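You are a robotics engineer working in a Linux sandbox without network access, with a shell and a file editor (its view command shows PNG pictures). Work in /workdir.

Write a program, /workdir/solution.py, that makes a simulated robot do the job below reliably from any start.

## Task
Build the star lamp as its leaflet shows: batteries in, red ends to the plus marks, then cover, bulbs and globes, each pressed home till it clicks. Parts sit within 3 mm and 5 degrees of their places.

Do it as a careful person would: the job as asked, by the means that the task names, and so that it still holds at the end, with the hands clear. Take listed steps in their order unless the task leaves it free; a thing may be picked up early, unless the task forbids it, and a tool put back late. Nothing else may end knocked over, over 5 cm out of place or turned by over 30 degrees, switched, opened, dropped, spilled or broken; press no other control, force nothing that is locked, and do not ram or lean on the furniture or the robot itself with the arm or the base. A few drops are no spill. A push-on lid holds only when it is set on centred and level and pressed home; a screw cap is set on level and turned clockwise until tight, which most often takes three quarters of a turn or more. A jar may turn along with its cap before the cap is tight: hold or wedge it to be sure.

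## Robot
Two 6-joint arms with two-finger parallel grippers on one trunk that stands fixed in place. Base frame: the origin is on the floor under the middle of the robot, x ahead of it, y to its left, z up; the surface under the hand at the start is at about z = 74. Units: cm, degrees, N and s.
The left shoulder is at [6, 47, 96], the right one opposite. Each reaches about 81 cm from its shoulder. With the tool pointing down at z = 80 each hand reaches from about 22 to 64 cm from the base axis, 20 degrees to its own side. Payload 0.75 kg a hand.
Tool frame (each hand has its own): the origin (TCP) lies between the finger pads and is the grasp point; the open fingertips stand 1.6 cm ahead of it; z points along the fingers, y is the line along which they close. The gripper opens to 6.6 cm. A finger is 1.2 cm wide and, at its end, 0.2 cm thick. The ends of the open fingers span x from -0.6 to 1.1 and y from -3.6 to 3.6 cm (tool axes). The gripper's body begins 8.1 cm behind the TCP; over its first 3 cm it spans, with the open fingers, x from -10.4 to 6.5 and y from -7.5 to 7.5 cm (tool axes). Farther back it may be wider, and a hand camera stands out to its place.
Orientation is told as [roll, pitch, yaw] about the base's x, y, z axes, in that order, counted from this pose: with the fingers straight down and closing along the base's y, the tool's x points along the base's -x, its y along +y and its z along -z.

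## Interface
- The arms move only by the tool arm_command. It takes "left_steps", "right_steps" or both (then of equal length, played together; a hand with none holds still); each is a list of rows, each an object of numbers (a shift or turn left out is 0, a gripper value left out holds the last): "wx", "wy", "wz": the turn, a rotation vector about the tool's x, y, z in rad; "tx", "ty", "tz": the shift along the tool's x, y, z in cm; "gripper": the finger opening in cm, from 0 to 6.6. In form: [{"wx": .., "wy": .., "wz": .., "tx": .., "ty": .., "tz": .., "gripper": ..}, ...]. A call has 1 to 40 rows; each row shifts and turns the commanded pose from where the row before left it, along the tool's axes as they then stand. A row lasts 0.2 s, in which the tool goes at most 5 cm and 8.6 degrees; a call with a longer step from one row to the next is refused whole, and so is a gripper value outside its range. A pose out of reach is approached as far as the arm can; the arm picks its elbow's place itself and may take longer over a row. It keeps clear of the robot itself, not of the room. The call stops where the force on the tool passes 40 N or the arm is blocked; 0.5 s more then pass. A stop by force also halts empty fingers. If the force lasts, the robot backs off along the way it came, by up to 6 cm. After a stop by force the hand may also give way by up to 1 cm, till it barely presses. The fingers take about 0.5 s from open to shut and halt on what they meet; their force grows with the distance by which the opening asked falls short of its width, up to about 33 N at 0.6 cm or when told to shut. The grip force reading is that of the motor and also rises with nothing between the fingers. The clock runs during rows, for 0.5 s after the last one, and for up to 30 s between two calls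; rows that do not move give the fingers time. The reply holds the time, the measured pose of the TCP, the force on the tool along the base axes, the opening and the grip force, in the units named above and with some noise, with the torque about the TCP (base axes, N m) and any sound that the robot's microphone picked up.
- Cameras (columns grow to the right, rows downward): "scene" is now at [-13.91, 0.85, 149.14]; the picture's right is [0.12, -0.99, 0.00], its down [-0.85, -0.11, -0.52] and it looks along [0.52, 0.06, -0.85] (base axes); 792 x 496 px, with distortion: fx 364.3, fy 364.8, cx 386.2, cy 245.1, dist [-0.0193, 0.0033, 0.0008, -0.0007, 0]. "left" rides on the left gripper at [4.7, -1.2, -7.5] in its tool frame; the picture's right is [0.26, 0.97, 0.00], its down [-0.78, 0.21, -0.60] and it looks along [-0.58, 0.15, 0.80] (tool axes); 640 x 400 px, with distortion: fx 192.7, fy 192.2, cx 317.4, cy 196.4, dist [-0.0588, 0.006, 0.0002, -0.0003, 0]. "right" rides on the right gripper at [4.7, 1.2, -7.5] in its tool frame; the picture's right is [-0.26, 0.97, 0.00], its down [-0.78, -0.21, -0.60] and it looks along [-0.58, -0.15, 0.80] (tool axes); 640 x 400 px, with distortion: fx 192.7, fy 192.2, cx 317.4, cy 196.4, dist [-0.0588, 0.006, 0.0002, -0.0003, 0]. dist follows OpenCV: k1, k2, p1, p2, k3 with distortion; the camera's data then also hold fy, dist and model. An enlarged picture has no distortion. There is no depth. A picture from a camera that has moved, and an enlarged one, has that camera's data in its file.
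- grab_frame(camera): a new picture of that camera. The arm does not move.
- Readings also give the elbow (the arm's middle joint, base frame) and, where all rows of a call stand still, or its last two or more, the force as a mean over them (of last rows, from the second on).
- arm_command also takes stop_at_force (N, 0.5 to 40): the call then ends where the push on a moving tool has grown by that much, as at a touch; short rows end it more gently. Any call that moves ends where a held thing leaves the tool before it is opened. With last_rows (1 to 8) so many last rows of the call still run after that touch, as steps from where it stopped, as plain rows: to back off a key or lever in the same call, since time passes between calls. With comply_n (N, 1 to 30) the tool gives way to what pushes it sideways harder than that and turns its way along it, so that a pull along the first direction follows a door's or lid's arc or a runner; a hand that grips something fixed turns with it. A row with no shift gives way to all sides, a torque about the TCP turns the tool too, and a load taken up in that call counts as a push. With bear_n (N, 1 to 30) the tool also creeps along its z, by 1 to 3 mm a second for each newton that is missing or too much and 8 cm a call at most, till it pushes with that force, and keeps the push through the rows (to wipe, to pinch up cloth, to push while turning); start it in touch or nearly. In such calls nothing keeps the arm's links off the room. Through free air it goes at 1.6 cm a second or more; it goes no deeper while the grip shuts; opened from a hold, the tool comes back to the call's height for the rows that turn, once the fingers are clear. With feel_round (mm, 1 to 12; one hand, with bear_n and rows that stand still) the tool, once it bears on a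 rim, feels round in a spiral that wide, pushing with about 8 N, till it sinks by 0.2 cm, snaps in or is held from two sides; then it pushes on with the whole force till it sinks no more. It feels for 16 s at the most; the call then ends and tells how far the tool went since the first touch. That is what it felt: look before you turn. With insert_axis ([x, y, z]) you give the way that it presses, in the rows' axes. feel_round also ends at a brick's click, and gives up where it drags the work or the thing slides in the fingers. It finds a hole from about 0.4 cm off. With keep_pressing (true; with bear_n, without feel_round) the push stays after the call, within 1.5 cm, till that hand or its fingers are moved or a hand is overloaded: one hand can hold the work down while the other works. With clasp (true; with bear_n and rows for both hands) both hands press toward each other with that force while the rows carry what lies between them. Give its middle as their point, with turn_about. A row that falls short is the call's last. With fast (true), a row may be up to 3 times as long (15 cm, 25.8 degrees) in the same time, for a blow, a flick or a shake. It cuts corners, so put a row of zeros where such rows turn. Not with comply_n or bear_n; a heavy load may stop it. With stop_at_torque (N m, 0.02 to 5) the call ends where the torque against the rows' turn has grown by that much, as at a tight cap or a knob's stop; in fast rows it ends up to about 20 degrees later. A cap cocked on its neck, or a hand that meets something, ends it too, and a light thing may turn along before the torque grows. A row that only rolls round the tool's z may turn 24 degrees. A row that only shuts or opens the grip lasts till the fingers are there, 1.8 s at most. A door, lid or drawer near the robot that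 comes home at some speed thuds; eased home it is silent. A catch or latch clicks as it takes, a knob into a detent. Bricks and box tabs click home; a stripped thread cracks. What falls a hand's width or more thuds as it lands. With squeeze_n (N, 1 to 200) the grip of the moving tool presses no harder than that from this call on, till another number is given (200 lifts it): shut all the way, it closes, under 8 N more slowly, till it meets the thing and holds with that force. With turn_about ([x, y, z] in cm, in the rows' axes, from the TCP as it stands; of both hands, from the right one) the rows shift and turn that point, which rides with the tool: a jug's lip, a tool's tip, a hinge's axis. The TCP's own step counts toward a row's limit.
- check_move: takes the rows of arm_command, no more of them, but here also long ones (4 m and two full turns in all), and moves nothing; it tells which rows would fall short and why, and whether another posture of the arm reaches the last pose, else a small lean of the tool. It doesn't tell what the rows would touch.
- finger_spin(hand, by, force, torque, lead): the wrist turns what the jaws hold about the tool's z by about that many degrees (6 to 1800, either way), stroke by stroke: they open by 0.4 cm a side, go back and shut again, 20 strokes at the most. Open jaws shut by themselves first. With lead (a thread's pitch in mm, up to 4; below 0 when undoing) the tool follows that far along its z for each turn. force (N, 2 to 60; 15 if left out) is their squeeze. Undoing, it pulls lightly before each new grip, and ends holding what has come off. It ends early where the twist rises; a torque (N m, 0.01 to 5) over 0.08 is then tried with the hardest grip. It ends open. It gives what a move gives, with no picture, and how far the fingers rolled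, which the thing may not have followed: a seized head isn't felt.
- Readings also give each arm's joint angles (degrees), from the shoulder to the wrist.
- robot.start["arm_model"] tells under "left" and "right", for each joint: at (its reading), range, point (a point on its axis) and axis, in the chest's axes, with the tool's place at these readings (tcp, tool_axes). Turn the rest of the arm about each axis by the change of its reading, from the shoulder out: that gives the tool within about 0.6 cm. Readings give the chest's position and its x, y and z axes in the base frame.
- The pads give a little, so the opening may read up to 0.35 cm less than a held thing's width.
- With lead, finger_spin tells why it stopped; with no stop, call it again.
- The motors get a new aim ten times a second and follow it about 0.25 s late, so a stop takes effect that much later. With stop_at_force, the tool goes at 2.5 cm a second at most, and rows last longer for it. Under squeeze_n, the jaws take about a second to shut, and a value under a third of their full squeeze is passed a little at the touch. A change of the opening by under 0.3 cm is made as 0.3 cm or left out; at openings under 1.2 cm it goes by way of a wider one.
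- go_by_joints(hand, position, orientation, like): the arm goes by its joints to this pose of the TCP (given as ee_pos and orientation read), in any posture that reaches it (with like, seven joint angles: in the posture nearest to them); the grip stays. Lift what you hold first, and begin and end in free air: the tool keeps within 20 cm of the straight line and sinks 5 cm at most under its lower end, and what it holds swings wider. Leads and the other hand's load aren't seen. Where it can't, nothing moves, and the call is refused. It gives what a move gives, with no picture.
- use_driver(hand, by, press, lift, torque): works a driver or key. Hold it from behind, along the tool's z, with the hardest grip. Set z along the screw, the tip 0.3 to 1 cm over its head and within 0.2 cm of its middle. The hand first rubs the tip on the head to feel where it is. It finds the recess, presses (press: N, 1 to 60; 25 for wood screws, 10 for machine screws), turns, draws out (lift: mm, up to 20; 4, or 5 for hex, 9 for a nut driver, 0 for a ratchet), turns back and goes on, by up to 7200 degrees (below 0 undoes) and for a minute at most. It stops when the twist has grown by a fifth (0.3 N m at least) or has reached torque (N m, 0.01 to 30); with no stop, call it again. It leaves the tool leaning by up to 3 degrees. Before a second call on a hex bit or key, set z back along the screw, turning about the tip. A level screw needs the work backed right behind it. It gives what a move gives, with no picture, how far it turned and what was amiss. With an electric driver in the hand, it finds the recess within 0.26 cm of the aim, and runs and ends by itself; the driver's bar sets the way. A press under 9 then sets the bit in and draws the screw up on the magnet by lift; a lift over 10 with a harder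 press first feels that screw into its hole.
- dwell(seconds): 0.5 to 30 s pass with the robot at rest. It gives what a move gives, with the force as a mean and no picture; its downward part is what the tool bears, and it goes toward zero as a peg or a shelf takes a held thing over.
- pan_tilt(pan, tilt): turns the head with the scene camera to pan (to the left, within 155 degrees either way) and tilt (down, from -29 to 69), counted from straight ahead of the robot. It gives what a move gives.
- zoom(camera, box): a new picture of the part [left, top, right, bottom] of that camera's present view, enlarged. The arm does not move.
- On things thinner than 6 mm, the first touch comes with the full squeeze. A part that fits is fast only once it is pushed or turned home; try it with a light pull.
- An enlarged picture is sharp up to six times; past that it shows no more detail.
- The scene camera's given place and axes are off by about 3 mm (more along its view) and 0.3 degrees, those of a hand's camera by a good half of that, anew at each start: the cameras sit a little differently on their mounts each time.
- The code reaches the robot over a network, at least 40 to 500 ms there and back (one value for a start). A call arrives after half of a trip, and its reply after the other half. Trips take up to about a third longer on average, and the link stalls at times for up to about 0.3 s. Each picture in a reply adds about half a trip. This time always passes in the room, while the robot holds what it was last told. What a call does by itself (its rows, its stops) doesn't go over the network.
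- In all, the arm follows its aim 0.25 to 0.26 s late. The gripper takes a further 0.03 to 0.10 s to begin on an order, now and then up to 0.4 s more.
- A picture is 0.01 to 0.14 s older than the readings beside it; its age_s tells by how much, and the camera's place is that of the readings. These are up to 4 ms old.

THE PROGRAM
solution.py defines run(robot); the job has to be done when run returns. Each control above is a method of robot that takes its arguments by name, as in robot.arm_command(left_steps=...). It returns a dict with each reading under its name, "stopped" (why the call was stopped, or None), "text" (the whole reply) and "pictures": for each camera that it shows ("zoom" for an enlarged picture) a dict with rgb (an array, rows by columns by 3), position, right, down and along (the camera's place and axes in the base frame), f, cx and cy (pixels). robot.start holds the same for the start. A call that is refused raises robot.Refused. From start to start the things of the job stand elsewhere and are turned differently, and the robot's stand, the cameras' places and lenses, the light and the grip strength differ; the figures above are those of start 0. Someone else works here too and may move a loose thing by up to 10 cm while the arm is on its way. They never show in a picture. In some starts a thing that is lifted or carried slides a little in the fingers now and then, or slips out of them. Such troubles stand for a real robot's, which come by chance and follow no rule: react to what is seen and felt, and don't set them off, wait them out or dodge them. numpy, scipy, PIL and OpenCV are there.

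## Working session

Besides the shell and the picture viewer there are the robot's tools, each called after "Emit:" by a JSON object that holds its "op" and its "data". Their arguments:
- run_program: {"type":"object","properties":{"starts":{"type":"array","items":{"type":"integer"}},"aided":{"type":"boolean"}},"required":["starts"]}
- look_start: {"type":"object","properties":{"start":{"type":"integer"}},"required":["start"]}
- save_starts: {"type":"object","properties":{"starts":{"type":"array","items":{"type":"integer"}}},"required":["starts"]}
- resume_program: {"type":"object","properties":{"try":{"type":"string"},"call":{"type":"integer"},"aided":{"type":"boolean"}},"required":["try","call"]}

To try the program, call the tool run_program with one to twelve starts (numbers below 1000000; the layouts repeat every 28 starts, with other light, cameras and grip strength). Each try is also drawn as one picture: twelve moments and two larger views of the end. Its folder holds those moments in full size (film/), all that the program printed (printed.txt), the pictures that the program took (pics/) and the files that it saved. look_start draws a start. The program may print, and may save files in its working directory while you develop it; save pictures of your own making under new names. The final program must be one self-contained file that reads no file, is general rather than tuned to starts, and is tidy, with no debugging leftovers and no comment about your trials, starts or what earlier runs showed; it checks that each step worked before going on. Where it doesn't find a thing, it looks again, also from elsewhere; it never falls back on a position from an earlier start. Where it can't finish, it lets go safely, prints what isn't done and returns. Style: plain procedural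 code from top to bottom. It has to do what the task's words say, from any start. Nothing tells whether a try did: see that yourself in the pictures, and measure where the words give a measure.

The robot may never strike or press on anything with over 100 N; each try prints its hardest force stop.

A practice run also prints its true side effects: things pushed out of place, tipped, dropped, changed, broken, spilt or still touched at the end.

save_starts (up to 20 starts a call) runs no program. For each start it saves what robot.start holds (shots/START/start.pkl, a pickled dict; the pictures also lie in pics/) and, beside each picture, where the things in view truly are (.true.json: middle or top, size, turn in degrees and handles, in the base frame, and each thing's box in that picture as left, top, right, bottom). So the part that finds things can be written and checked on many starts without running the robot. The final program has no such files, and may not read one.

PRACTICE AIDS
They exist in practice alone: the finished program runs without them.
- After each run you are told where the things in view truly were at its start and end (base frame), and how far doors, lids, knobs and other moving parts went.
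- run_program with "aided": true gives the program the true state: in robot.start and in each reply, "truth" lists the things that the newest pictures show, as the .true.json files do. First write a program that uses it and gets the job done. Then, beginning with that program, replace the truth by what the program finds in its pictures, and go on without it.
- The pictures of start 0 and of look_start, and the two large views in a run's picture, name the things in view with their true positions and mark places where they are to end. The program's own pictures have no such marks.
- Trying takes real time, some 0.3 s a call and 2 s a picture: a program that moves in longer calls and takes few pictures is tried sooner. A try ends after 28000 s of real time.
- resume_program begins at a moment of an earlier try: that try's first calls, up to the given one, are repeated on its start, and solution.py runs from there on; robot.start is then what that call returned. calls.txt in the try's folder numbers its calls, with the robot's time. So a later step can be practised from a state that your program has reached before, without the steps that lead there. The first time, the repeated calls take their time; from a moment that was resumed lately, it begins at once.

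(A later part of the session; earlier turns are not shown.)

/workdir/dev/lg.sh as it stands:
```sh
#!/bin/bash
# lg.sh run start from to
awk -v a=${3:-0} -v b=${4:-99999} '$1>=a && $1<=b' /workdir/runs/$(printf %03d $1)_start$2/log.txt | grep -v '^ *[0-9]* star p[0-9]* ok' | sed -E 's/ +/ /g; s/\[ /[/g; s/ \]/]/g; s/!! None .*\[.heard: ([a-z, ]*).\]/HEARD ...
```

Emit:
{"op": "run_program", "data": {"starts": [41,46,48,49,50,51,52,53,54,55,60,75]}}

```text
start 41: the program ran to its end; ended at 1110 s after 682 calls; force stops 0; side effects: none; picture: runs/033_start41/film.png
truly, at the start (base frame, cm): marquee star middle [56.1, 0.0, 76.7], turned -90.0 degrees; green battery middle [38.2, -16.5, 75.4], turned -180.0 degrees; green battery middle [46.3, -35.7, 75.6], turned -38.0 degrees; battery cover middle [50.9, -24.2, 75.9], turned -176.0 degrees; amber bulb middle [37.6, -8.0, 74.6], turned 83.0 degrees; amber bulb middle [46.4, 33.4, 75.5], turned -68.0 degrees; amber bulb middle [41.4, 36.1, 75.5], turned 70.0 degrees; amber bulb middle [43.0, 26.2, 75.5], turned 11.0 degrees; amber bulb middle [45.7, 20.7, 75.5], turned -118.0 degrees; white globe middle [51.3, 31.1, 76.7], turned -118.0 degrees; white globe middle [61.4, 35.6, 76.7], turned 12.0 degrees; white globe middle [68.4, -23.3, 76.7], turned 27.0 degrees; white globe middle [61.0, -22.9, 76.7], turned 115.0 degrees; white globe middle [70.6, 9.8, 76.7], turned -82.0 degrees; star lamp board middle [56.2, 0.0, 74.9], turned -90.0 degrees
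truly, at the end (base frame, cm): marquee star middle [51.3, -1.1, 76.7], turned -90.0 degrees; green battery middle [48.9, -1.1, 76.5], turned -90.0 degrees; green battery middle [51.4, -1.1, 76.6], turned -90.0 degrees; battery cover middle [50.1, -1.1, 78.3], turned -90.0 degrees; amber bulb middle [43.6, -5.8, 79.1], turned -83.0 degrees; amber bulb middle [43.7, 3.6, 79.1], turned 25.0 degrees; amber bulb middle [52.7, 6.5, 79.1], turned 150.0 degrees; amber bulb middle [58.1, -1.2, 79.1], turned -166.0 degrees; white globe middle [52.7, 6.5, 79.5], turned -102.0 degrees; white globe middle [43.7, 3.6, 79.5], turned 41.0 degrees; white globe middle [52.6, -8.8, 79.5], turned 47.0 degrees; white globe middle [43.6, -5.8, 79.5], turned 142.0 degrees; white globe middle [58.1, -1.2, 79.5], turned 144.0 degrees
The lamp is built: every part has clicked home.

start 46: the program ran to its end; ended at 1327 s after 777 calls; force stops 0; side effects: none; picture: runs/033_start46/film.png
truly, at the start (base frame, cm): marquee star middle [61.1, 5.0, 76.7], turned -90.0 degrees; green battery middle [33.4, -15.9, 74.7], turned 149.0 degrees; green battery middle [51.1, -20.5, 75.6], turned 175.0 degrees; battery cover middle [48.1, -28.4, 75.9], turned -163.0 degrees; amber bulb middle [51.9, 23.8, 75.5], turned -55.0 degrees; amber bulb middle [41.7, 24.3, 74.6], turned -112.0 degrees; amber bulb middle [36.7, 32.6, 74.6], turned 113.0 degrees; amber bulb middle [54.5, 33.7, 75.5], turned 33.0 degrees; amber bulb middle [44.4, 30.7, 75.5], turned 121.0 degrees; white globe middle [59.2, 24.2, 76.7], turned 127.0 degrees; white globe middle [75.2, 20.1, 76.7], turned 168.0 degrees; white globe middle [70.1, -28.4, 76.7], turned -58.0 degrees; white globe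 middle [61.1, -15.2, 76.7], turned -167.0 degrees; white globe middle [63.7, -27.6, 76.7], turned -172.0 degrees; star lamp board middle [61.2, 5.0, 74.9], turned -90.0 degrees
truly, at the end (base frame, cm): marquee star middle [57.4, 6.1, 76.7], turned -83.0 degrees; green battery middle [57.5, 6.1, 76.4], turned -83.0 degrees; green battery middle [54.9, 5.8, 76.4], turned -82.0 degrees; battery cover middle [56.2, 5.9, 78.3], turned 97.0 degrees; amber bulb middle [64.2, 6.9, 79.1], turned 79.0 degrees; amber bulb middle [59.6, -1.3, 79.1], turned -138.0 degrees; amber bulb middle [49.2, 9.8, 79.1], turned 104.0 degrees; amber bulb middle [50.3, 0.5, 79.1], turned -144.0 degrees; white globe middle [49.2, 9.8, 79.5], turned -56.0 degrees; white globe middle [64.2, 6.9, 79.5], turned 150.0 degrees; white globe middle [57.8, 13.8, 79.5], turned 45.0 degrees; white globe middle [50.3, 0.5, 79.5], turned 140.0 degrees; white globe middle [59.6, -1.3, 79.5], turned 170.0 degrees
Setback: the bulb does not go in.
The lamp is built: every part has clicked home.

start 48: the program ran to its end; ended at 1139 s after 616 calls; force stops 0; side effects: none; picture: runs/033_start48/film.png
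truly, at the start (base frame, cm): marquee star middle [56.1, 0.0, 76.7], turned -90.0 degrees; green battery middle [39.5, -10.0, 75.6], turned -30.0 degrees; green battery middle [46.1, -24.2, 75.6], turned 149.0 degrees; battery cover middle [45.7, -34.3, 75.9], turned -50.0 degrees; amber bulb middle [41.0, 28.5, 75.6], turned -66.0 degrees; amber bulb middle [34.8, 23.6, 74.6], turned 178.0 degrees; amber bulb middle [49.9, 31.8, 75.5], turned 44.0 degrees; amber bulb middle [36.4, 22.5, 74.6], turned 142.0 degrees; amber bulb middle [37.2, 35.8, 74.6], turned 121.0 degrees; white globe middle [60.2, 25.0, 76.7], turned 180.0 degrees; white globe middle [66.3, 24.1, 76.7], turned -107.0 degrees; white globe middle [64.9, -17.4, 76.7], turned -166.0 degrees; white globe middle [60.0, -30.7, 76.7], turned -116.0 degrees; white globe middle [53.1, -24.8, 76.7], turned -161.0 degrees; star lamp board middle [56.2, 0.0, 74.9], turned -90.0 degrees
truly, at the end (base frame, cm): marquee star middle [51.4, -1.1, 76.7], turned -91.0 degrees; green battery middle [51.5, -1.1, 76.4], turned -90.0 degrees; battery cover middle [50.3, -1.1, 78.3], turned 89.0 degrees; amber bulb middle [43.7, -5.7, 79.1], turned 168.0 degrees; amber bulb middle [43.8, 3.7, 79.1], turned -157.0 degrees; amber bulb middle [52.6, -8.8, 79.1], turned -138.0 degrees; amber bulb middle [58.3, -1.2, 79.1], turned -50.0 degrees; amber bulb middle [52.8, 6.5, 79.1], turned 136.0 degrees; white globe middle [43.8, 3.7, 79.5], turned 3.0 degrees; white globe middle [52.8, 6.5, 79.5], turned 154.0 degrees; white globe middle [58.3, -1.2, 79.5], turned -92.0 degrees; white globe middle [52.6, -8.8, 79.5], turned 146.0 degrees; white globe middle [43.7, -5.7, 79.5], turned 37.0 degrees
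Setback: the star is not where it was.
The lamp is built: every part has clicked home.

start 49: the program ran to its end; ended at 1628 s after 945 calls; force stops 2, the hardest at 44 N; side effects: none; picture: runs/033_start49/film.png
truly, at the start (base frame, cm): marquee star middle [56.1, 0.0, 76.7], turned -90.0 degrees; green battery middle [25.8, -1.4, 74.7], turned -157.0 degrees; green battery middle [49.7, -15.8, 75.6], turned 15.0 degrees; battery cover middle [43.9, -27.1, 75.9], turned 0.0 degrees; amber bulb middle [48.0, 37.6, 75.6], turned 2.0 degrees; amber bulb middle [49.4, 19.5, 75.5], turned -13.0 degrees; amber bulb middle [43.1, 18.5, 75.5], turned -41.0 degrees; amber bulb middle [42.7, 22.8, 75.6], turned 56.0 degrees; amber bulb middle [37.4, 34.2, 74.6], turned -145.0 degrees; white globe middle [53.3, 33.7, 76.7], turned -128.0 degrees; white globe middle [58.0, 16.8, 76.7], turned 57.0 degrees; white globe middle [57.0, -20.0, 76.7], turned -33.0 degrees; white globe middle [68.0, -29.4, 76.7], turned -73.0 degrees; white globe middle [68.0, -18.2, 76.7], turned 66.0 degrees; star lamp board middle [56.2, 0.0, 74.9], turned -90.0 degrees
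truly, at the end (base frame, cm): marquee star middle [52.2, -2.3, 76.7], turned -88.0 degrees; green battery middle [52.3, -2.3, 76.5], turned -88.0 degrees; green battery middle [49.7, -2.4, 76.5], turned -89.0 degrees; battery cover middle [51.0, -2.4, 78.3], turned 92.0 degrees; amber bulb middle [53.3, 5.3, 79.1], turned 128.0 degrees; amber bulb middle [44.7, -7.2, 79.1], turned 139.0 degrees; amber bulb middle [53.7, -9.9, 79.1], turned -160.0 degrees; amber bulb middle [59.0, -2.1, 79.1], turned -179.0 degrees; amber bulb middle [44.4, 2.2, 79.1], turned 96.0 degrees; white globe middle [44.4, 2.2, 79.5], turned -155.0 degrees; white globe middle [53.3, 5.3, 79.5], turned 159.0 degrees; white globe middle [44.7, -7.2, 79.5], turned 11.0 degrees; white globe middle [53.7, -9.9, 79.5], turned -131.0 degrees; white globe middle [59.0, -2.1, 79.5], turned 87.0 degrees
Setback: the left arm was stopped: stopped in row 1 (left hand): the force on the tool passed its limit at 40 N (the readings are from after the stop); the commanded pose is now the measured one.
Setback: the right arm was stopped: stopped in row 1 (right hand): the force on the tool passed its limit at 44 N (the readings are from after the stop); the commanded pose is now the measured one.
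Setback: the battery cannot be set in as it is held.
Setback: the bulb does not go in.
Setback: the bulb does not go in.
Setback: the bulb does not go in.
The lamp is built: every part has clicked home.

start 50: the program ran to its end; ended at 1197 s after 733 calls; force stops 0; side effects: none; picture: runs/033_start50/film.png
truly, at the start (base frame, cm): marquee star middle [56.1, 5.0, 76.7], turned -90.0 degrees; green battery middle [44.2, -14.0, 75.6], turned -90.0 degrees; green battery middle [28.0, -10.5, 74.7], turned -91.0 degrees; battery cover middle [45.0, -25.5, 75.9], turned -87.0 degrees; amber bulb middle [41.0, 26.4, 75.5], turned -38.0 degrees; amber bulb middle [47.9, 28.7, 75.5], turned -59.0 degrees; amber bulb middle [44.5, 38.4, 75.5], turned -107.0 degrees; amber bulb middle [45.3, 24.9, 75.5], turned 20.0 degrees; amber bulb middle [30.3, 26.5, 74.6], turned 23.0 degrees; white globe middle [65.1, 27.6, 76.7], turned -66.0 degrees; white globe middle [61.6, 34.2, 76.7], turned -49.0 degrees; white globe middle [69.8, -24.9, 76.7], turned -85.0 degrees; white globe middle [55.3, -21.2, 76.7], turned -15.0 degrees; white globe middle [55.0, -26.8, 76.7], turned -28.0 degrees; star lamp board middle [56.2, 5.0, 74.9], turned -90.0 degrees
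truly, at the end (base frame, cm): marquee star middle [52.3, 5.2, 76.7], turned -90.0 degrees; green battery middle [49.8, 5.2, 76.4], turned -90.0 degrees; battery cover middle [51.1, 5.2, 78.3], turned -90.0 degrees; amber bulb middle [44.6, 9.9, 79.1], turned 171.0 degrees; amber bulb middle [53.6, 12.8, 79.1], turned 131.0 degrees; amber bulb middle [53.6, -2.4, 79.1], turned -152.0 degrees; amber bulb middle [59.1, 5.2, 79.1], turned 71.0 degrees; amber bulb middle [44.6, 0.5, 79.1], turned -180.0 degrees; white globe middle [53.6, 12.8, 79.5], turned -167.0 degrees; white globe middle [44.6, 9.9, 79.5], turned -93.0 degrees; white globe middle [59.1, 5.2, 79.5], turned -2.0 degrees; white globe middle [44.6, 0.5, 79.5], turned -73.0 degrees; white globe middle [53.6, -2.4, 79.5], turned -35.0 degrees
Setback: the bulb does not go in.
The lamp is built: every part has clicked home.

start 51: the program ran to its end; ended at 1125 s after 620 calls; force stops 0; side effects: none; picture: runs/033_start51/film.png
truly, at the start (base frame, cm): marquee star middle [56.1, 10.0, 76.7], turned -90.0 degrees; green battery middle [48.4, -14.9, 75.6], turned 171.0 degrees; green battery middle [27.9, -0.6, 74.7], turned 67.0 degrees; battery cover middle [36.1, -10.5, 75.5], turned 52.0 degrees; amber bulb middle [46.3, 30.4, 75.5], turned -90.0 degrees; amber bulb middle [33.4, 45.7, 74.6], turned -28.0 degrees; amber bulb middle [30.4, 28.9, 74.6], turned -139.0 degrees; amber bulb middle [39.6, 36.1, 75.6], turned 151.0 degrees; amber bulb middle [48.3, 42.6, 75.5], turned 77.0 degrees; white globe middle [70.5, 18.4, 76.7], turned -98.0 degrees; white globe middle [59.3, 43.7, 76.7], turned 53.0 degrees; white globe middle [56.2, -20.7, 76.7], turned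 142.0 degrees; white globe middle [64.4, -25.7, 76.7], turned -51.0 degrees; white globe middle [65.3, -15.6, 76.7], turned 164.0 degrees; star lamp board middle [56.2, 10.0, 74.9], turned -90.0 degrees
truly, at the end (base frame, cm): marquee star middle [55.8, 9.7, 76.7], turned -91.0 degrees; green battery middle [55.9, 9.7, 76.5], turned -91.0 degrees; green battery middle [53.4, 9.8, 76.4], turned -90.0 degrees; battery cover middle [54.7, 9.8, 78.3], turned 89.0 degrees; amber bulb middle [57.2, 17.3, 79.1], turned 90.0 degrees; amber bulb middle [48.1, 5.2, 79.1], turned -149.0 degrees; amber bulb middle [62.7, 9.6, 79.1], turned 81.0 degrees; amber bulb middle [48.3, 14.6, 79.1], turned -131.0 degrees; white globe middle [62.7, 9.6, 79.5], turned -82.0 degrees; white globe middle [57.2, 17.3, 79.5], turned 138.0 degrees; white globe middle [48.1, 5.2, 79.5], turned 73.0 degrees; white globe middle [57.0, 2.1, 79.5], turned 36.0 degrees; white globe middle [48.3, 14.6, 79.5], turned -160.0 degrees
Setback: the fingers did not get hold.
The lamp is built: every part has clicked home.

start 52: the program ran to its end; ended at 1457 s after 902 calls; force stops 0; side effects: none; picture: runs/033_start52/film.png
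truly, at the start (base frame, cm): marquee star middle [56.1, 0.0, 76.7], turned -90.0 degrees; green battery middle [40.5, -19.9, 75.6], turned -97.0 degrees; green battery middle [27.7, -8.2, 74.7], turned 66.0 degrees; battery cover middle [48.3, -34.2, 75.9], turned -94.0 degrees; amber bulb middle [48.0, 17.9, 75.5], turned -43.0 degrees; amber bulb middle [40.0, 31.2, 75.5], turned -51.0 degrees; amber bulb middle [30.3, 22.1, 74.6], turned 19.0 degrees; amber bulb middle [34.7, 36.0, 74.6], turned -18.0 degrees; amber bulb middle [48.0, 24.6, 75.5], turned -40.0 degrees; white globe middle [65.6, 34.4, 76.7], turned -116.0 degrees; white globe middle [61.9, 27.5, 76.7], turned -91.0 degrees; white globe middle [70.8, -26.1, 76.7], turned -34.0 degrees; white globe middle [61.0, -18.9, 76.7], turned -85.0 degrees; white globe middle [55.9, -28.2, 76.7], turned 179.0 degrees; star lamp board middle [56.2, 0.0, 74.9], turned -90.0 degrees
truly, at the end (base frame, cm): marquee star middle [52.1, 0.4, 76.7], turned -89.0 degrees; green battery middle [52.1, 0.4, 76.4], turned -90.0 degrees; green battery middle [49.6, 0.4, 76.4], turned -89.0 degrees; battery cover middle [50.9, 0.4, 78.3], turned 91.0 degrees; amber bulb middle [58.9, 0.5, 79.1], turned -67.0 degrees; amber bulb middle [44.5, -4.4, 79.1], turned 126.0 degrees; amber bulb middle [44.3, 5.0, 79.1], turned -163.0 degrees; amber bulb middle [53.4, -7.2, 79.1], turned -118.0 degrees; amber bulb middle [53.2, 8.0, 79.1], turned 135.0 degrees; white globe middle [53.2, 8.0, 79.5], turned 114.0 degrees; white globe middle [44.3, 5.0, 79.5], turned 127.0 degrees; white globe middle [22.9, -47.5, 75.5], turned 70.0 degrees; white globe middle [53.4, -7.2, 79.5], turned -86.0 degrees; white globe middle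 [44.5, -4.4, 79.5], turned -160.0 degrees
Setback: the bulb is not where it was.
Setback: the bulb does not go in.
Setback: the globe does not click home.
Setback: the globe is not where it was.
Setback: the globe is not where it was.
Setback: the globe is not where it was.
Setback: the globe is not where it was.
Setback: the globe is not where it was.
Setback: no hand can take a globe.
Setback: the globe is not where it was.
Setback: no hand can take a globe.
Setback: no hand can take a globe.
Not done: 1 x globe.

start 53: the program ran to its end; ended at 1216 s after 801 calls; force stops 0; side effects: none; picture: runs/033_start53/film.png
truly, at the start (base frame, cm): marquee star middle [56.1, -5.0, 76.7], turned -90.0 degrees; green battery middle [32.9, -13.7, 74.7], turned -166.0 degrees; green battery middle [49.7, -24.0, 75.6], turned 90.0 degrees; battery cover middle [48.0, -32.7, 75.9], turned -138.0 degrees; amber bulb middle [40.7, 28.5, 75.5], turned -18.0 degrees; amber bulb middle [49.2, 31.4, 75.5], turned -24.0 degrees; amber bulb middle [34.7, 13.8, 74.6], turned -43.0 degrees; amber bulb middle [39.4, 12.2, 75.5], turned -66.0 degrees; amber bulb middle [46.0, 14.4, 75.5], turned 26.0 degrees; white globe middle [51.5, 26.6, 76.7], turned 100.0 degrees; white globe middle [69.0, 21.0, 76.7], turned -105.0 degrees; white globe middle [68.2, -27.9, 76.7], turned -58.0 degrees; white globe middle [64.6, -40.5, 76.7], turned -176.0 degrees; white globe middle [57.7, -30.5, 76.7], turned 11.0 degrees; star lamp board middle [56.2, -5.0, 74.9], turned -90.0 degrees
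truly, at the end (base frame, cm): marquee star middle [55.3, -5.7, 76.7], turned -90.0 degrees; green battery middle [52.8, -5.7, 76.5], turned -91.0 degrees; battery cover middle [54.1, -5.7, 78.3], turned -90.0 degrees; amber bulb middle [56.6, 1.9, 79.1], turned 90.0 degrees; amber bulb middle [56.5, -13.3, 79.1], turned -70.0 degrees; amber bulb middle [47.6, -0.9, 79.1], turned 158.0 degrees; amber bulb middle [47.6, -10.3, 79.1], turned 170.0 degrees; white globe middle [56.6, 1.9, 79.5], turned 129.0 degrees; white globe middle [62.1, -5.7, 79.5], turned 70.0 degrees; white globe middle [47.6, -10.3, 79.5], turned -35.0 degrees; white globe middle [47.6, -0.9, 79.5], turned 110.0 degrees; white globe middle [56.5, -13.3, 79.5], turned -69.0 degrees
Setback: the bulb does not go in.
Setback: the bulb does not go in.
The lamp is built: every part has clicked home.

start 54: the program ran to its end; ended at 1060 s after 595 calls; force stops 0; side effects: none; picture: runs/033_start54/film.png
truly, at the start (base frame, cm): marquee star middle [56.1, 5.0, 76.7], turned -90.0 degrees; green battery middle [27.9, 0.1, 74.7], turned 55.0 degrees; green battery middle [48.1, -12.5, 75.6], turned -91.0 degrees; battery cover middle [50.0, -24.5, 75.9], turned -18.0 degrees; amber bulb middle [37.4, 21.4, 74.7], turned -148.0 degrees; amber bulb middle [46.4, 25.6, 75.5], turned -123.0 degrees; amber bulb middle [35.0, 23.6, 74.6], turned 3.0 degrees; amber bulb middle [43.3, 24.9, 75.5], turned 165.0 degrees; amber bulb middle [41.2, 31.0, 75.5], turned -164.0 degrees; white globe middle [53.3, 37.1, 76.7], turned 48.0 degrees; white globe middle [66.1, 26.7, 76.7], turned -162.0 degrees; white globe middle [71.8, -25.0, 76.7], turned 23.0 degrees; white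 globe middle [63.4, -30.1, 76.7], turned 20.0 degrees; white globe middle [62.0, -23.3, 76.7], turned 37.0 degrees; star lamp board middle [56.2, 5.0, 74.9], turned -90.0 degrees
truly, at the end (base frame, cm): marquee star middle [55.0, 5.1, 76.7], turned -90.0 degrees; green battery middle [52.6, 5.1, 76.5], turned -89.0 degrees; green battery middle [55.1, 5.1, 76.5], turned -90.0 degrees; battery cover middle [53.8, 5.1, 78.3], turned -90.0 degrees; amber bulb middle [61.8, 5.1, 79.1], turned -117.0 degrees; amber bulb middle [47.4, 0.3, 79.1], turned -92.0 degrees; amber bulb middle [56.3, -2.5, 79.1], turned -154.0 degrees; amber bulb middle [56.3, 12.7, 79.1], turned 85.0 degrees; amber bulb middle [47.3, 9.8, 79.1], turned 72.0 degrees; white globe middle [47.3, 9.8, 79.5], turned 111.0 degrees; white globe middle [56.3, 12.7, 79.5], turned 146.0 degrees; white globe middle [61.8, 5.1, 79.5], turned 143.0 degrees; white globe middle [47.4, 0.3, 79.5], turned 49.0 degrees; white globe middle [56.3, -2.5, 79.5], turned 19.0 degrees
The lamp is built: every part has clicked home.

start 55: the program ran to its end; ended at 1670 s after 808 calls; force stops 0; side effects: none; picture: runs/033_start55/film.png
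truly, at the start (base frame, cm): marquee star middle [56.1, 0.0, 76.7], turned -90.0 degrees; green battery middle [49.5, -36.8, 75.6], turned 165.0 degrees; green battery middle [26.5, -22.2, 74.7], turned -41.0 degrees; battery cover middle [46.7, -29.0, 75.9], turned -90.0 degrees; amber bulb middle [48.7, 20.4, 75.5], turned 19.0 degrees; amber bulb middle [49.7, 36.8, 75.5], turned -48.0 degrees; amber bulb middle [38.4, 16.1, 74.6], turned -95.0 degrees; amber bulb middle [28.8, 18.0, 74.6], turned 58.0 degrees; amber bulb middle [42.4, 19.2, 75.5], turned -78.0 degrees; white globe middle [68.2, 18.8, 76.7], turned -127.0 degrees; white globe middle [54.7, 27.5, 76.7], turned -7.0 degrees; white globe middle [63.2, -25.4, 76.7], turned -32.0 degrees; white globe middle [67.9, -33.7, 76.7], turned -113.0 degrees; white globe middle [54.6, -28.2, 76.7], turned -72.0 degrees; star lamp board middle [56.2, 0.0, 74.9], turned -90.0 degrees
truly, at the end (base frame, cm): marquee star middle [51.7, -0.9, 76.7], turned -91.0 degrees; green battery middle [49.2, -0.9, 76.4], turned -91.0 degrees; green battery middle [51.8, -0.9, 76.6], turned -92.0 degrees; battery cover middle [50.5, -0.9, 78.3], turned 89.0 degrees; amber bulb middle [52.9, -8.5, 79.1], turned -138.0 degrees; amber bulb middle [58.5, -1.0, 79.1], turned 174.0 degrees; amber bulb middle [44.1, 3.9, 79.1], turned 75.0 degrees; amber bulb middle [44.0, -5.5, 79.1], turned 103.0 degrees; white globe middle [53.1, 6.7, 79.5], turned 169.0 degrees; white globe middle [44.1, 3.9, 79.5], turned 58.0 degrees; white globe middle [58.5, -1.0, 79.5], turned -55.0 degrees; white globe middle [52.9, -8.5, 79.5], turned -133.0 degrees; white globe middle [44.0, -5.5, 79.5], turned 168.0 degrees
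Setback: the bulb is not where it was.
Setback: the bulb does not go in.
The lamp is built: every part has clicked home.

start 60: the program ran to its end; ended at 1163 s after 586 calls; force stops 0; side effects: none; picture: runs/033_start60/film.png
truly, at the start (base frame, cm): marquee star middle [56.1, 0.0, 76.7], turned -90.0 degrees; green battery middle [29.9, -20.6, 74.7], turned 0.0 degrees; green battery middle [26.3, -0.1, 74.7], turned 46.0 degrees; battery cover middle [48.7, -30.8, 75.9], turned -99.0 degrees; amber bulb middle [43.7, 30.7, 75.5], turned 55.0 degrees; amber bulb middle [47.9, 36.6, 75.5], turned -11.0 degrees; amber bulb middle [43.7, 24.9, 75.5], turned -158.0 degrees; amber bulb middle [42.3, 27.7, 75.5], turned 7.0 degrees; amber bulb middle [50.7, 29.2, 75.5], turned -35.0 degrees; white globe middle [56.7, 33.5, 76.7], turned 58.0 degrees; white globe middle [55.8, 21.9, 76.7], turned -145.0 degrees; white globe middle [67.3, -31.4, 76.7], turned 31.0 degrees; white globe middle [60.3, -32.7, 76.7], turned -35.0 degrees; white globe middle [56.8, -24.1, 76.7], turned -124.0 degrees; star lamp board middle [56.2, 0.0, 74.9], turned -90.0 degrees
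truly, at the end (base frame, cm): marquee star middle [49.8, -4.2, 76.7], turned -89.0 degrees; green battery middle [49.9, -4.2, 76.4], turned -88.0 degrees; green battery middle [47.3, -4.2, 76.4], turned -88.0 degrees; battery cover middle [48.6, -4.2, 78.3], turned 91.0 degrees; amber bulb middle [50.9, 3.5, 79.1], turned 129.0 degrees; amber bulb middle [42.2, -9.1, 79.1], turned 123.0 degrees; amber bulb middle [42.0, 0.3, 79.1], turned 152.0 degrees; amber bulb middle [56.6, -4.0, 79.1], turned -73.0 degrees; white globe middle [50.9, 3.5, 79.5], turned 170.0 degrees; white globe middle [42.0, 0.3, 79.5], turned 56.0 degrees; white globe middle [56.6, -4.0, 79.5], turned 48.0 degrees; white globe middle [42.2, -9.1, 79.5], turned 17.0 degrees; white globe middle [51.3, -11.7, 79.5], turned -73.0 degrees
The lamp is built: every part has clicked home.

start 75: the program ran to its end; ended at 2068 s after 1122 calls; force stops 0; side effects: none; picture: runs/033_start75/film.png
truly, at the start (base frame, cm): marquee star middle [56.1, 10.0, 76.7], turned -90.0 degrees; green battery middle [29.2, -9.9, 74.7], turned 142.0 degrees; green battery middle [49.7, -18.7, 75.6], turned -73.0 degrees; battery cover middle [46.7, -27.4, 75.9], turned -5.0 degrees; amber bulb middle [33.5, 3.9, 74.6], turned 170.0 degrees; amber bulb middle [49.8, 37.1, 75.5], turned -72.0 degrees; amber bulb middle [39.8, 28.2, 75.5], turned 36.0 degrees; amber bulb middle [41.6, 47.8, 75.5], turned -54.0 degrees; amber bulb middle [47.3, 46.9, 75.5], turned -40.0 degrees; white globe middle [64.4, 44.8, 76.7], turned 89.0 degrees; white globe middle [63.1, 39.2, 76.7], turned -1.0 degrees; white globe middle [60.9, -26.2, 76.7], turned 12.0 degrees; white globe middle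 [55.0, -26.2, 76.7], turned -83.0 degrees; white globe middle [65.3, -18.3, 76.7], turned -71.0 degrees; star lamp board middle [56.2, 10.0, 74.9], turned -90.0 degrees
truly, at the end (base frame, cm): marquee star middle [56.2, 9.7, 76.7], turned -94.0 degrees; green battery middle [56.3, 9.6, 76.5], turned -94.0 degrees; battery cover middle [55.0, 9.7, 78.3], turned 86.0 degrees; amber bulb middle [48.9, 14.9, 79.1], turned -140.0 degrees; amber bulb middle [63.1, 9.2, 79.1], turned 80.0 degrees; amber bulb middle [57.0, 2.0, 79.1], turned -162.0 degrees; amber bulb middle [58.0, 17.2, 79.1], turned 39.0 degrees; amber bulb middle [48.2, 5.5, 79.1], turned -131.0 degrees; white globe middle [58.0, 17.2, 79.5], turned 53.0 degrees; white globe middle [48.2, 5.5, 79.5], turned -75.0 degrees; white globe middle [30.4, 0.4, 75.5], turned 173.0 degrees; white globe middle [48.9, 14.9, 79.5], turned -174.0 degrees; white globe middle [57.0, 2.0, 79.5], turned -1.0 degrees
Setback: the cover does not click home.
Setback: the cover does not click home.
Setback: the globe does not click home.
Setback: no hand can take a globe.
Setback: the globe is not where it was.
Setback: the globe is not where it was.
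Setback: no hand can take a globe.
Setback: no hand can take a globe.
Setback: no hand can take a globe.
Setback: the globe does not go in.
Setback: the fingers did not get hold.
Setback: the globe is not where it was.
Not done: 1 x globe.
```

```bash
cd /workdir; cat runs/033_start*/log.txt | grep -E "INSERT|POKE" | awk '{print $2,$3,($2=="POKE"?$5:$4)}' | sort | uniq -c; dev/lg.sh 33 52 1050 1500 140 | grep -vE "^ *[0-9]+ (parts|fit)" | head -90
```

```text
      3 INSERT battery MISS
     14 INSERT battery OK
     10 INSERT battery RESTS
     94 INSERT bulb MISS
     59 INSERT bulb OK
      1 INSERT bulb RESTS
      1 INSERT cover MISS
      9 INSERT cover OK
      4 INSERT cover RESTS
     24 INSERT globe MISS
     53 INSERT globe OK
      7 INSERT globe RESTS
     10 POKE battery True
      1 POKE bulb True
      2 POKE cover False
      3 POKE cover True
      3 POKE globe False
      5 POKE globe True
 1065 grasp left off [0. .11 .07 .05 -.26 -.08] width 1.61 of 1.8 ff 31.3
 1076 PLAN globe [70.24 -26. 76.84] right call 621 cost .9 pitch 36 tilt 36 open 5.2
 1097 grasp right off [.09 -.06 -.01 .27 -.21 -.19] width 2.87 of 3.2 ff 31.2
 1099 held p137 [.31 .01 .96] [.02 .01 .08 -.03 0. .02] 2.87 
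 1116 held p138 [.16 .05 1.] [-.13 .05 .11 -0. 0. 0.] 2.83 
 1121 lined3 [.09 .06 3.43 -.08 -.05 -.1] [-17.2, -11.9, 1.1] 2.83
 1125 lined3 [.09 0. 1.71 .31 -.24 -.22] [-13.1, -10.5, 2.7] 2.83
 1128 down2 [.03 .15 1.18 .27 -.12 -.05] [-5.9, -4.5, 5.8] 2.87
 1130 INSERT globe MISS [8. 0.] [0. 0.] call 635 right tilt 36
 1130 held p141 [.13 .04 1.05] [-.16 .04 .17 .03 .01 -.09] 2.87 
 1136 lined3 [.01 .13 3.31 .26 -.37 0.] [-6.0, -4.5, 2.2] 2.87
 1140 lined3 [.1 -.03 1.53 -.05 .04 -.22] [-17.0, -12.4, .6] 2.83
 1149 down6 [-.01 .2 .95 .47 -.07 .19] [-2.3, -1.6, 5.9] 2.87
 1151 INSERT globe MISS [8. 0.] [0. 0.] call 647 right tilt 37
 1151 held p144 [.1 .03 1.08] [-.19 .03 .2 .03 -0. -.18] 2.87 
 1157 lined3 [.27 .05 3.16 .03 -.31 -.15] [-10.4, -8.4, 1.4] 2.87
 1162 lined3 [.12 -.07 1.32 -.07 .25 -.24] [-6.6, -5.0, 1.8] 2.87
 1169 !! ['heard: pop']
 1169 down5 [.35 .22 1.06 .71 -.58 -0.] [5.5, 3.7, 8.2] 2.87
 1171 !! ['heard: snap']
 1171 INSERT globe RESTS [8. 0.] [.16 0.] call 663 right tilt 37
 1190 lined3 [.25 -.31 1.21] [-5.6, 5.7, 1.9] .45
 1194 down3 [.24 -.22 -.46] [-3.0, 2.4, 3.3] .45
 1196 POKE globe 0 False call 678 left tilt 34
 1196 PRINT Setback: the globe does not click home. call 689
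 1204 PLAN globe [62.73 60.87 75.52] left stop call 710 cost 2.7 pitch -54 tilt 27 open 5.2
 1220 PRINT Setback: the globe is not where it was. call 712
 1229 PLAN globe [62.68 60.88 75.51] left call 735 cost 4.5 pitch 48 tilt 32 open 4.6
 1245 PRINT Setback: the globe is not where it was. call 737
 1256 PLAN globe [62.73 61.75 75.5] left call 760 cost .8 pitch 36 tilt 44 open 5.2
 1271 PRINT Setback: the globe is not where it was. call 762
 1279 PLAN globe [62.83 59.89 75.49] left call 785 cost .4 pitch 36 tilt 43 open 5.2
 1294 PRINT Setback: the globe is not where it was. call 787
 1301 PLAN globe [62.82 59.79 75.48] left call 808 cost 1.9 pitch 36 tilt 44 open 5.2
 1317 PRINT Setback: the globe is not where it was. call 810
 1327 PLAN globe [78.68 20.01 75.47] left call 828 cost inf pitch -60 tilt 19 open 4.2
 1327 PRINT Setback: no hand can take a globe. call 828
 1327 PLAN globe [62.79 59.76 75.46] left call 847 cost 3.9 pitch 36 tilt 44 open 5.2
 1353 PRINT Setback: the globe is not where it was. call 849
 1393 !! ['heard: thud']
 1449 PLAN globe [80.37 18.05 75.46] left call 893 cost inf pitch -60 tilt 19 open 4.2
 1449 PRINT Setback: no hand can take a globe. call 893
 1455 PLAN globe [22.61 -47.72 75.45] left call 902 cost inf pitch -60 tilt 19 open 4.2
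 1455 PRINT Setback: no hand can take a globe. call 902
 1455 PRINT Not done: 1 x globe. call 902
```

```bash
cd /workdir; for s in 41 46 48 49 50 51 52 53 54 55 60 75; do echo -n "$s: "; grep -E "INSERT" runs/033_start$s/log.txt | awk '{printf "%s%s ", substr($3,1,2), substr($4,1,1)}' | sed 's/buM/m/g; s/buO/B/g; s/glM/n/g; s/glO/G/g; s/ //g'; echo; done;  for s in 30 31 33 35 44 45; do echo -n "$s: "; grep -E "INSERT" runs/032_start$s/log.txt | awk '{printf "%s%s ", substr($3,1,2), substr($4,1,1)}' | sed 's/buM/m/g; s/buO/B/g; s/glM/n/g; s/glO/G/g; s/ //g'; echo; done; dev/lg.sh 33 53 380 700 140 | grep -vE "^ *[0-9]+ (parts|fit)" | head -80
```

```text
41: baRbaRcoOBBBBmmmBGGGglRG
46: baMbaObaRcoOBmmmmmmBBmBmmmBGGGGG
48: baObaRcoOmBBmmBmBBGGGGnnglR
49: baObaOcoRmmmmmmBmBmmmBmmmmmmmmmmmmmBmmmBGGGGG
50: baObaRcoRBBmmmBmBmmmmmmBglRGnGglRG
51: baObaOcoOBBmBBBglRGGGnG
52: baRbaRcoOBmBBBmmmmmmbuRGGGGnnglR
53: baObaRcoOmmmBmBmmmmmmBBmmmmmmBGGGGnnnG
54: baRbaOcoRBBBBBGGGGG
55: baObaMbaRcoOmmBBBBmmmmmmBGGGGnnnG
60: baObaMbaOcoOBmBBmBBGGnGGnnnG
75: baObaOcoMcoRcoOmBmmmBmmmBBBGGGGnnglRnnnnnn
30: baObaRcoRBBBBBGGGGG
31: baObaRcoOBmBBbuRmmmmmmBGGglRGG
33: baObaRcoOBBBmBBGGGGG
35: baObaOcoRmBBBBmBGGglRGG
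44: baObaRcoRBbuRmBmBBGGGGG
45: baRbaMbaOcoOBBBBBGGGGG
 384 lined4 [.04 -.03 1.19 -.23 -.05 .06] [2.0, .1, 3.5] 1.18
 389 down4 [-.02 .02 .02 .08 .23 .11] [-15.4, 8.3, 4.9] 1.18
 390 lean 9 [-.04 .03 -.06 .24 .46 .28] [-2.2, 1.4, 12.0] 1.18
 391 !! ['heard: snap']
 391 lean 13 [-.05 .04 -.15 .21 .08 -.05] [3.9, -4.1, 13.2] 1.18
 392 lean 3 [-.07 .06 -.13 .05 .29 .13] [.7, -.1, 6.1] 1.18
 395 INSERT bulb OK [2.5 7.6] [0. 0.] call 236 left tilt 51
 395 PLAN bulb [45.32 14.57 75.17] left call 252 cost 3.3 pitch 45 tilt 45 open 2.7
 414 grasp left off [.05 -.09 -.07 .06 -.19 .01] width 1.18 of 1.3 ff 27.7
 416 held p64 [-.04 -.03 1.62] [-.07 -.03 .01 .02 .26 -0.] 1.18 
 425 held p65 [-.06 -.02 1.63] [-.08 -.02 .02 .23 .42 .19] 1.18 
 429 lined3 [-.11 -.02 1.11 -.02 .24 -.16] [-5.6, 10.4, 3.4] 1.18
 433 down3 [.08 -.21 .62 -.68 -.51 -.04] [-3.1, 4.9, 7.5] 1.18
 435 INSERT bulb MISS [-6.4 -4.7] [0. 0.] call 265 left tilt 44
 435 held p68 [-.1 -.02 1.62] [-.12 -.02 .01 .37 -3.66 .34] 1.18 
 443 lined6 [-.06 .04 1.31 -.4 -.24 -.05] [5.1, -8.7, -1.9] 1.18
 453 down7 [.12 -.14 .76 -.2 -.43 -.25] [-3.0, 6.2, 5.9] 1.18
 454 INSERT bulb MISS [-6.4 -4.7] [0. 0.] call 275 left tilt 48
 454 held p71 [-.09 -.02 1.62] [-.12 -.02 .02 .29 -3.44 .23] 1.18 
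 463 lined6 [.23 -.08 1.63 -.25 -.37 .06] [4.0, -7.5, -.8] 1.18
 471 down6 [.19 -.12 .74 -.3 -.01 -.17] [-4.4, 7.2, 5.3] 1.18
 472 INSERT bulb MISS [-6.4 -4.7] [.16 0.] call 292 left tilt 48
 472 held p74 [-.1 -.02 1.63] [-.13 -.02 .03 .47 -3.47 .45] 1.18 
 478 lined4 [-.26 .05 .91 .46 .18 -.23] [-6.2, 11.6, 4.2] 1.18
 482 down3 [-.02 -.15 .61 -.14 -.49 -.13] [-2.6, 2.9, 9.3] 1.18
 484 INSERT bulb MISS [-6.4 -4.7] [-.16 0.] call 308 left tilt 48
 484 held p77 [-.11 -.02 1.63] [-.13 -.02 .02 .44 -3.91 .4] 1.18 
 488 lined3 [.05 -.17 1.63 -.23 -.12 .21] [1.0, -.8, 2.9] 1.18
 493 down4 [.06 -.22 .64 -.03 0. .06] [-9.2, 13.3, 9.2] 1.18
 495 INSERT bulb MISS [-6.4 -4.7] [.05 -.15] call 319 left tilt 48
 495 held p80 [-.11 -.02 1.63] [-.14 -.02 .02 .43 -4.41 .39] 1.18 
 499 lined3 [.1 .16 1.23 -.11 -.15 -.22] [-2.5, 2.3, 3.9] 1.18
 506 down5 [.17 .07 .74 -.33 -.33 .14] [-3.8, 9.2, 7.9] 1.18
 508 INSERT bulb MISS [-6.4 -4.7] [.05 .15] call 330 left tilt 49
 508 PRINT Setback: the bulb does not go in. call 342
 535 held p90 [-.13 -.02 1.62] [-.15 -.02 .01 .28 -4.49 .27] 1.18 
 540 lined3 [.03 .06 1.2 .24 .2 .2] [-6.4, 14.2, 4.1] 1.18
 544 down3 [-.04 -.05 .07 -.08 .02 .19] [-7.4, 13.2, 5.2] 1.18
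 545 lean 9 [-.08 -.03 .02 -.09 .23 .41] [-1.6, 6.2, 9.6] 1.18
 546 lean 13 [-.09 -.01 -.03 -.1 .22 .51] [4.7, -8.8, 13.2] 1.18
 547 !! ['heard: snap']
 547 lean 17 [-.14 -.01 -.14 .05 .29 .57] [7.9, -10.3, 16.7] 1.18
 548 lean 3 [-.12 .02 -.11 .29 .13 .37] [-5.8, 13.7, 7.8] 1.18
 551 INSERT bulb OK [-6.4 -4.7] [0. 0.] call 355 left tilt 48
 551 PLAN bulb [34.42 14.09 74.69] left stop call 370 cost 2.0 pitch -90 tilt 0 open 2.7
 570 grasp left off [.06 -.01 -.07 -.08 -.21 -.03] width 1.18 of 1.3 ff 27.7
 572 held p94 [.79 -.04 1.04] [.02 -.04 .03 0. -.43 -.06] 1.18 
 585 LAID bulb [30.14 -.17 74.66]
 585 PLAN bulb [30.14 -.17 74.66] right call 390 cost .0 pitch 54 tilt 36 open 2.7
 609 grasp right off [-.06 -0. -.11 -.02 0. -.01] width 1.2 of 1.3 ff 28.0
 610 held p96 [-.26 .04 1.43] [-.17 .04 -.09 -.11 -.29 -.15] 1.2 
 623 held p97 [-.26 .05 1.42] [-.17 .05 -.09 -.33 -.35 -.41] 1.2 
 627 lined3 [.05 .06 1.3 .25 -.25 -.11] [-1.0, -.4, 3.2] 1.2
 631 down3 [.02 .06 .01 .09 .24 .13] [-9.4, -4.2, 7.4] 1.2
 632 lean 9 [.03 .04 -.04 -.08 .37 .02] [-4.3, .2, 14.3] 1.2
 633 !! ['heard: snap']
 633 lean 13 [-.01 .01 -.13 -.41 .03 .46] [3.9, 3.1, 15.9] 1.2
 635 lean 3 [-.01 .01 -.13 -.21 .29 .16] [2.1, -1.1, 6.2] 1.2
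 638 INSERT bulb OK [2.5 -7.6] [0. 0.] call 405 right tilt 53
 638 PLAN bulb [48.68 31.6 75.59] left stop call 419 cost 2.3 pitch 104 tilt 14 open 2.7
 659 grasp left off [.02 .02 -.2 .07 -.14 -.33] width 1.2 of 1.3 ff 28.4
 661 held p101 [.14 -.04 .93] [-.06 -.04 -.01 .03 .33 -.17] 1.2 
 678 LAID bulb [30.06 -.11 74.68]
 678 PLAN bulb [30.06 -.11 74.68] right call 441 cost .3 pitch 39 tilt 51 open 2.7
 700 grasp right off [.09 .04 -.09 -.01 -.07 -.2] width 1.18 of 1.3 ff 28.4
```

View /workdir/runs/033_start52/film.png

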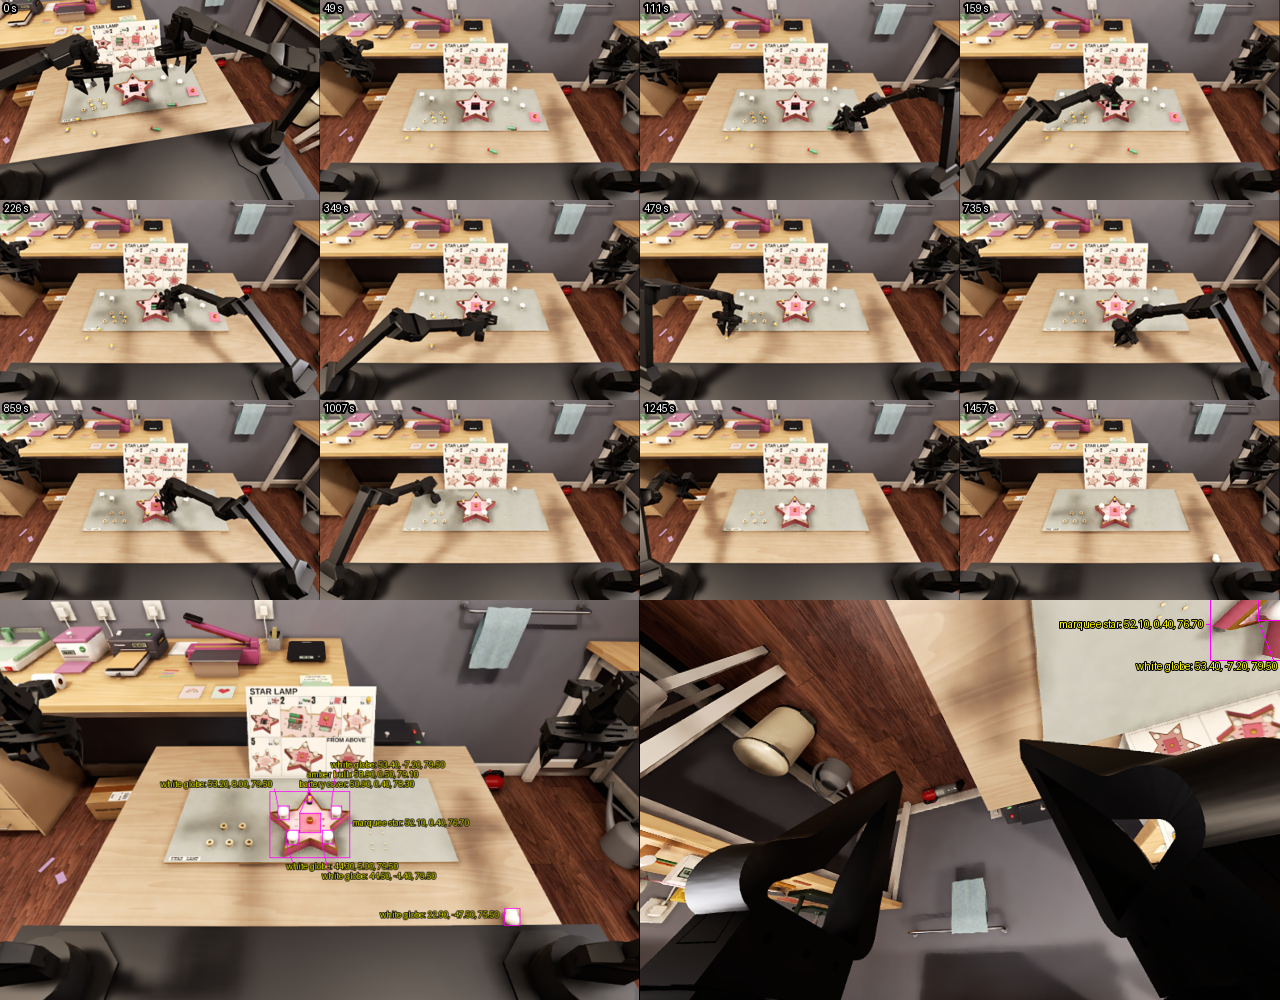

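```bash
cd /workdir; diff dev/src_032/20_arm.py dev/src/20_arm.py; cat dev/t_desc.py; diff dev/src_032/80_act.py dev/src/80_act.py
```

```text
5c5
< HIGHEST = np.array([165, 66, 160, 160, 118, 165]) * DEG
---
> HIGHEST = np.array([165, 69.3, 160, 160, 118, 165]) * DEG
58c58
<         arm.width = reply[arm.side + "_width"]
---
>         arm.width, arm.push = reply[arm.side + "_width"], reply[arm.side + "_force"][2]
158,160c158,160
<     left, stalls = offset(arm, pose, point)[2], 0
<     while left > 0.1 and stalls < 2:
<         move(arm, raised(pose, max(left - step, -0.1) - 0.3 * stalls), 2, free=False)
---
>     left, idle, stalls = offset(arm, pose, point)[2], max(arm.push, 2), 0
>     while left > 0.1 and stalls < 4 and arm.push < idle + 7 - stalls * (2 if left < 1.1 else 4.5):
>         move(arm, raised(pose, max(left - step, -0.1) - 0.2 * stalls), 2, free=False)
exec(open('/workdir/dev/off.py').read())
import re
run=int(sys.argv[1]);want=sys.argv[2]
for d in sorted(glob.glob('runs/%03d_start*'%run)):
    if len(sys.argv)>3 and d.split('start')[1] not in sys.argv[3:]: continue
    have=set(cps(d))
    for l in open(d+'/log.txt'):
        m=re.search(r'INSERT (\w+) (\w+).*call (\d+) (\w+)',l)
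        if not m or m[1]!=want: continue
        n=int(m[3])+4;out=[];last=None
        while n in have:
            w=cp(d,n);a=[x for x in w['arms'] if x.side==m[4]][0];world.errors=w['errors']
            if w.get('H') is None: break
            h=difference(tool(a)@w['P'].in_hand,w['H'])[2]
            if a.width>w['P'].width+.2 or (last is not None and h>last+.6): break
            out.append('%.2f/%d'%(h,round(a.force[2])));last=h;n+=1
            if not a.held: break
        print(d[-2:],m[2][0],' '.join(out[2:]).replace('0.','.'))
18a19,20
>     if arm.push > 8:
>         lean_on(arm, arm.q, TIP, 0)
24,26c26,31
< def see_held(arm):
<     """Measures how the part sits in the fingers, where it may have slid down or been pushed up."""
<     part, kind = arm.held, arm.held.kind
---
> def see_held(arm, part, play):
>     """Measures how the part sits in the fingers. Returns how far it has swivelled there, or None if it is not seen.
> 
>     A picture tells little about depth, so that is mostly kept unless the part has shifted by more than the play.
>     """
>     kind, before = part.kind, part.in_hand
28,37c33,51
<     picture = hide_fingers(look(arm, apply(tool(arm), part.in_hand[:3, 3]), 3.5 + 1.6 * size))
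<     spread, best = variances(0.15, 0.06, 0.15, 0.02, kind.sway, 0.02), 0
<     for slid in (0, 0.4, 0.8, -0.4, -0.8):
<         seen = fit_part(picture, kind, frame(-slid * tool(arm)[2, :3] * (1, 0, 1)) @ part.gripped, spread,
<                         0.03 * picture.f, eye_in_hand(picture))
<         score = seen.count * seen.share * (1 - 0.3 * norm(seen.x[:3]) - 0.1 * abs(slid))
<         if seen.share > 0.5 and score > best:
<             part.in_hand, best = seen.pose, score
<     if best == 0:
<         raise Setback(f"the {kind.name} is not in the fingers as it should be")
---
>     picture = hide_fingers(look(arm, apply(tool(arm), before[:3, 3]), 3.5 + 1.6 * size))
>     camera, down = eye_in_hand(picture), -tool(arm)[2, :3] * (1, 0, 1)
>     starts = [frame(down * way) @ before for way in (0, 0.5, 1.0, -0.5)]
>     starts += [frame(TIP) @ turn(1, way * kind.sway) @ frame(-TIP) @ before for way in (3, -3, 6, -6)]
>     tries = [fit_part(picture, kind, pose, variances(0.2, 0.06, 0.2, 0.02, kind.sway, 0.02), 0.03 * picture.f, camera)
>              for pose in starts]
>     seen = max(tries, key=lambda result: result.count * result.share * (1.6 if result is tries[0] else 1))
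>     if seen.share < 0.45:
>         return None
>     change, sight = difference(seen.pose, before), unit(seen.pose[:3, 3] - camera[:3, 3])
>     deeper = change[:3] @ sight
>     slid = norm(change[:3] - deeper * sight) > play or abs(deeper) > 0.5
>     part.in_hand = seen.pose if slid else frame(-0.7 * deeper * sight) @ seen.pose
>     return abs(change[4])
> 
> 
> def check_held(arm, play):
>     if see_held(arm, arm.held, play) is None:
>         raise Setback(f"the {arm.held.kind.name} is not in the fingers as it should be")
54,55c68,69
<     part.in_hand = part.gripped = inv(tool(arm)) @ seen.pose
<     part.width, part.seat, part.gripped[1, 3] = grip.width, None, inv(hold)[1, 3]
---
>     part.width, part.seat, part.in_hand = grip.width, None, inv(tool(arm)) @ seen.pose
>     part.in_hand[1, 3] = inv(hold)[1, 3]
63c77
<     see_held(arm)
---
>     check_held(arm, 0.35)
```

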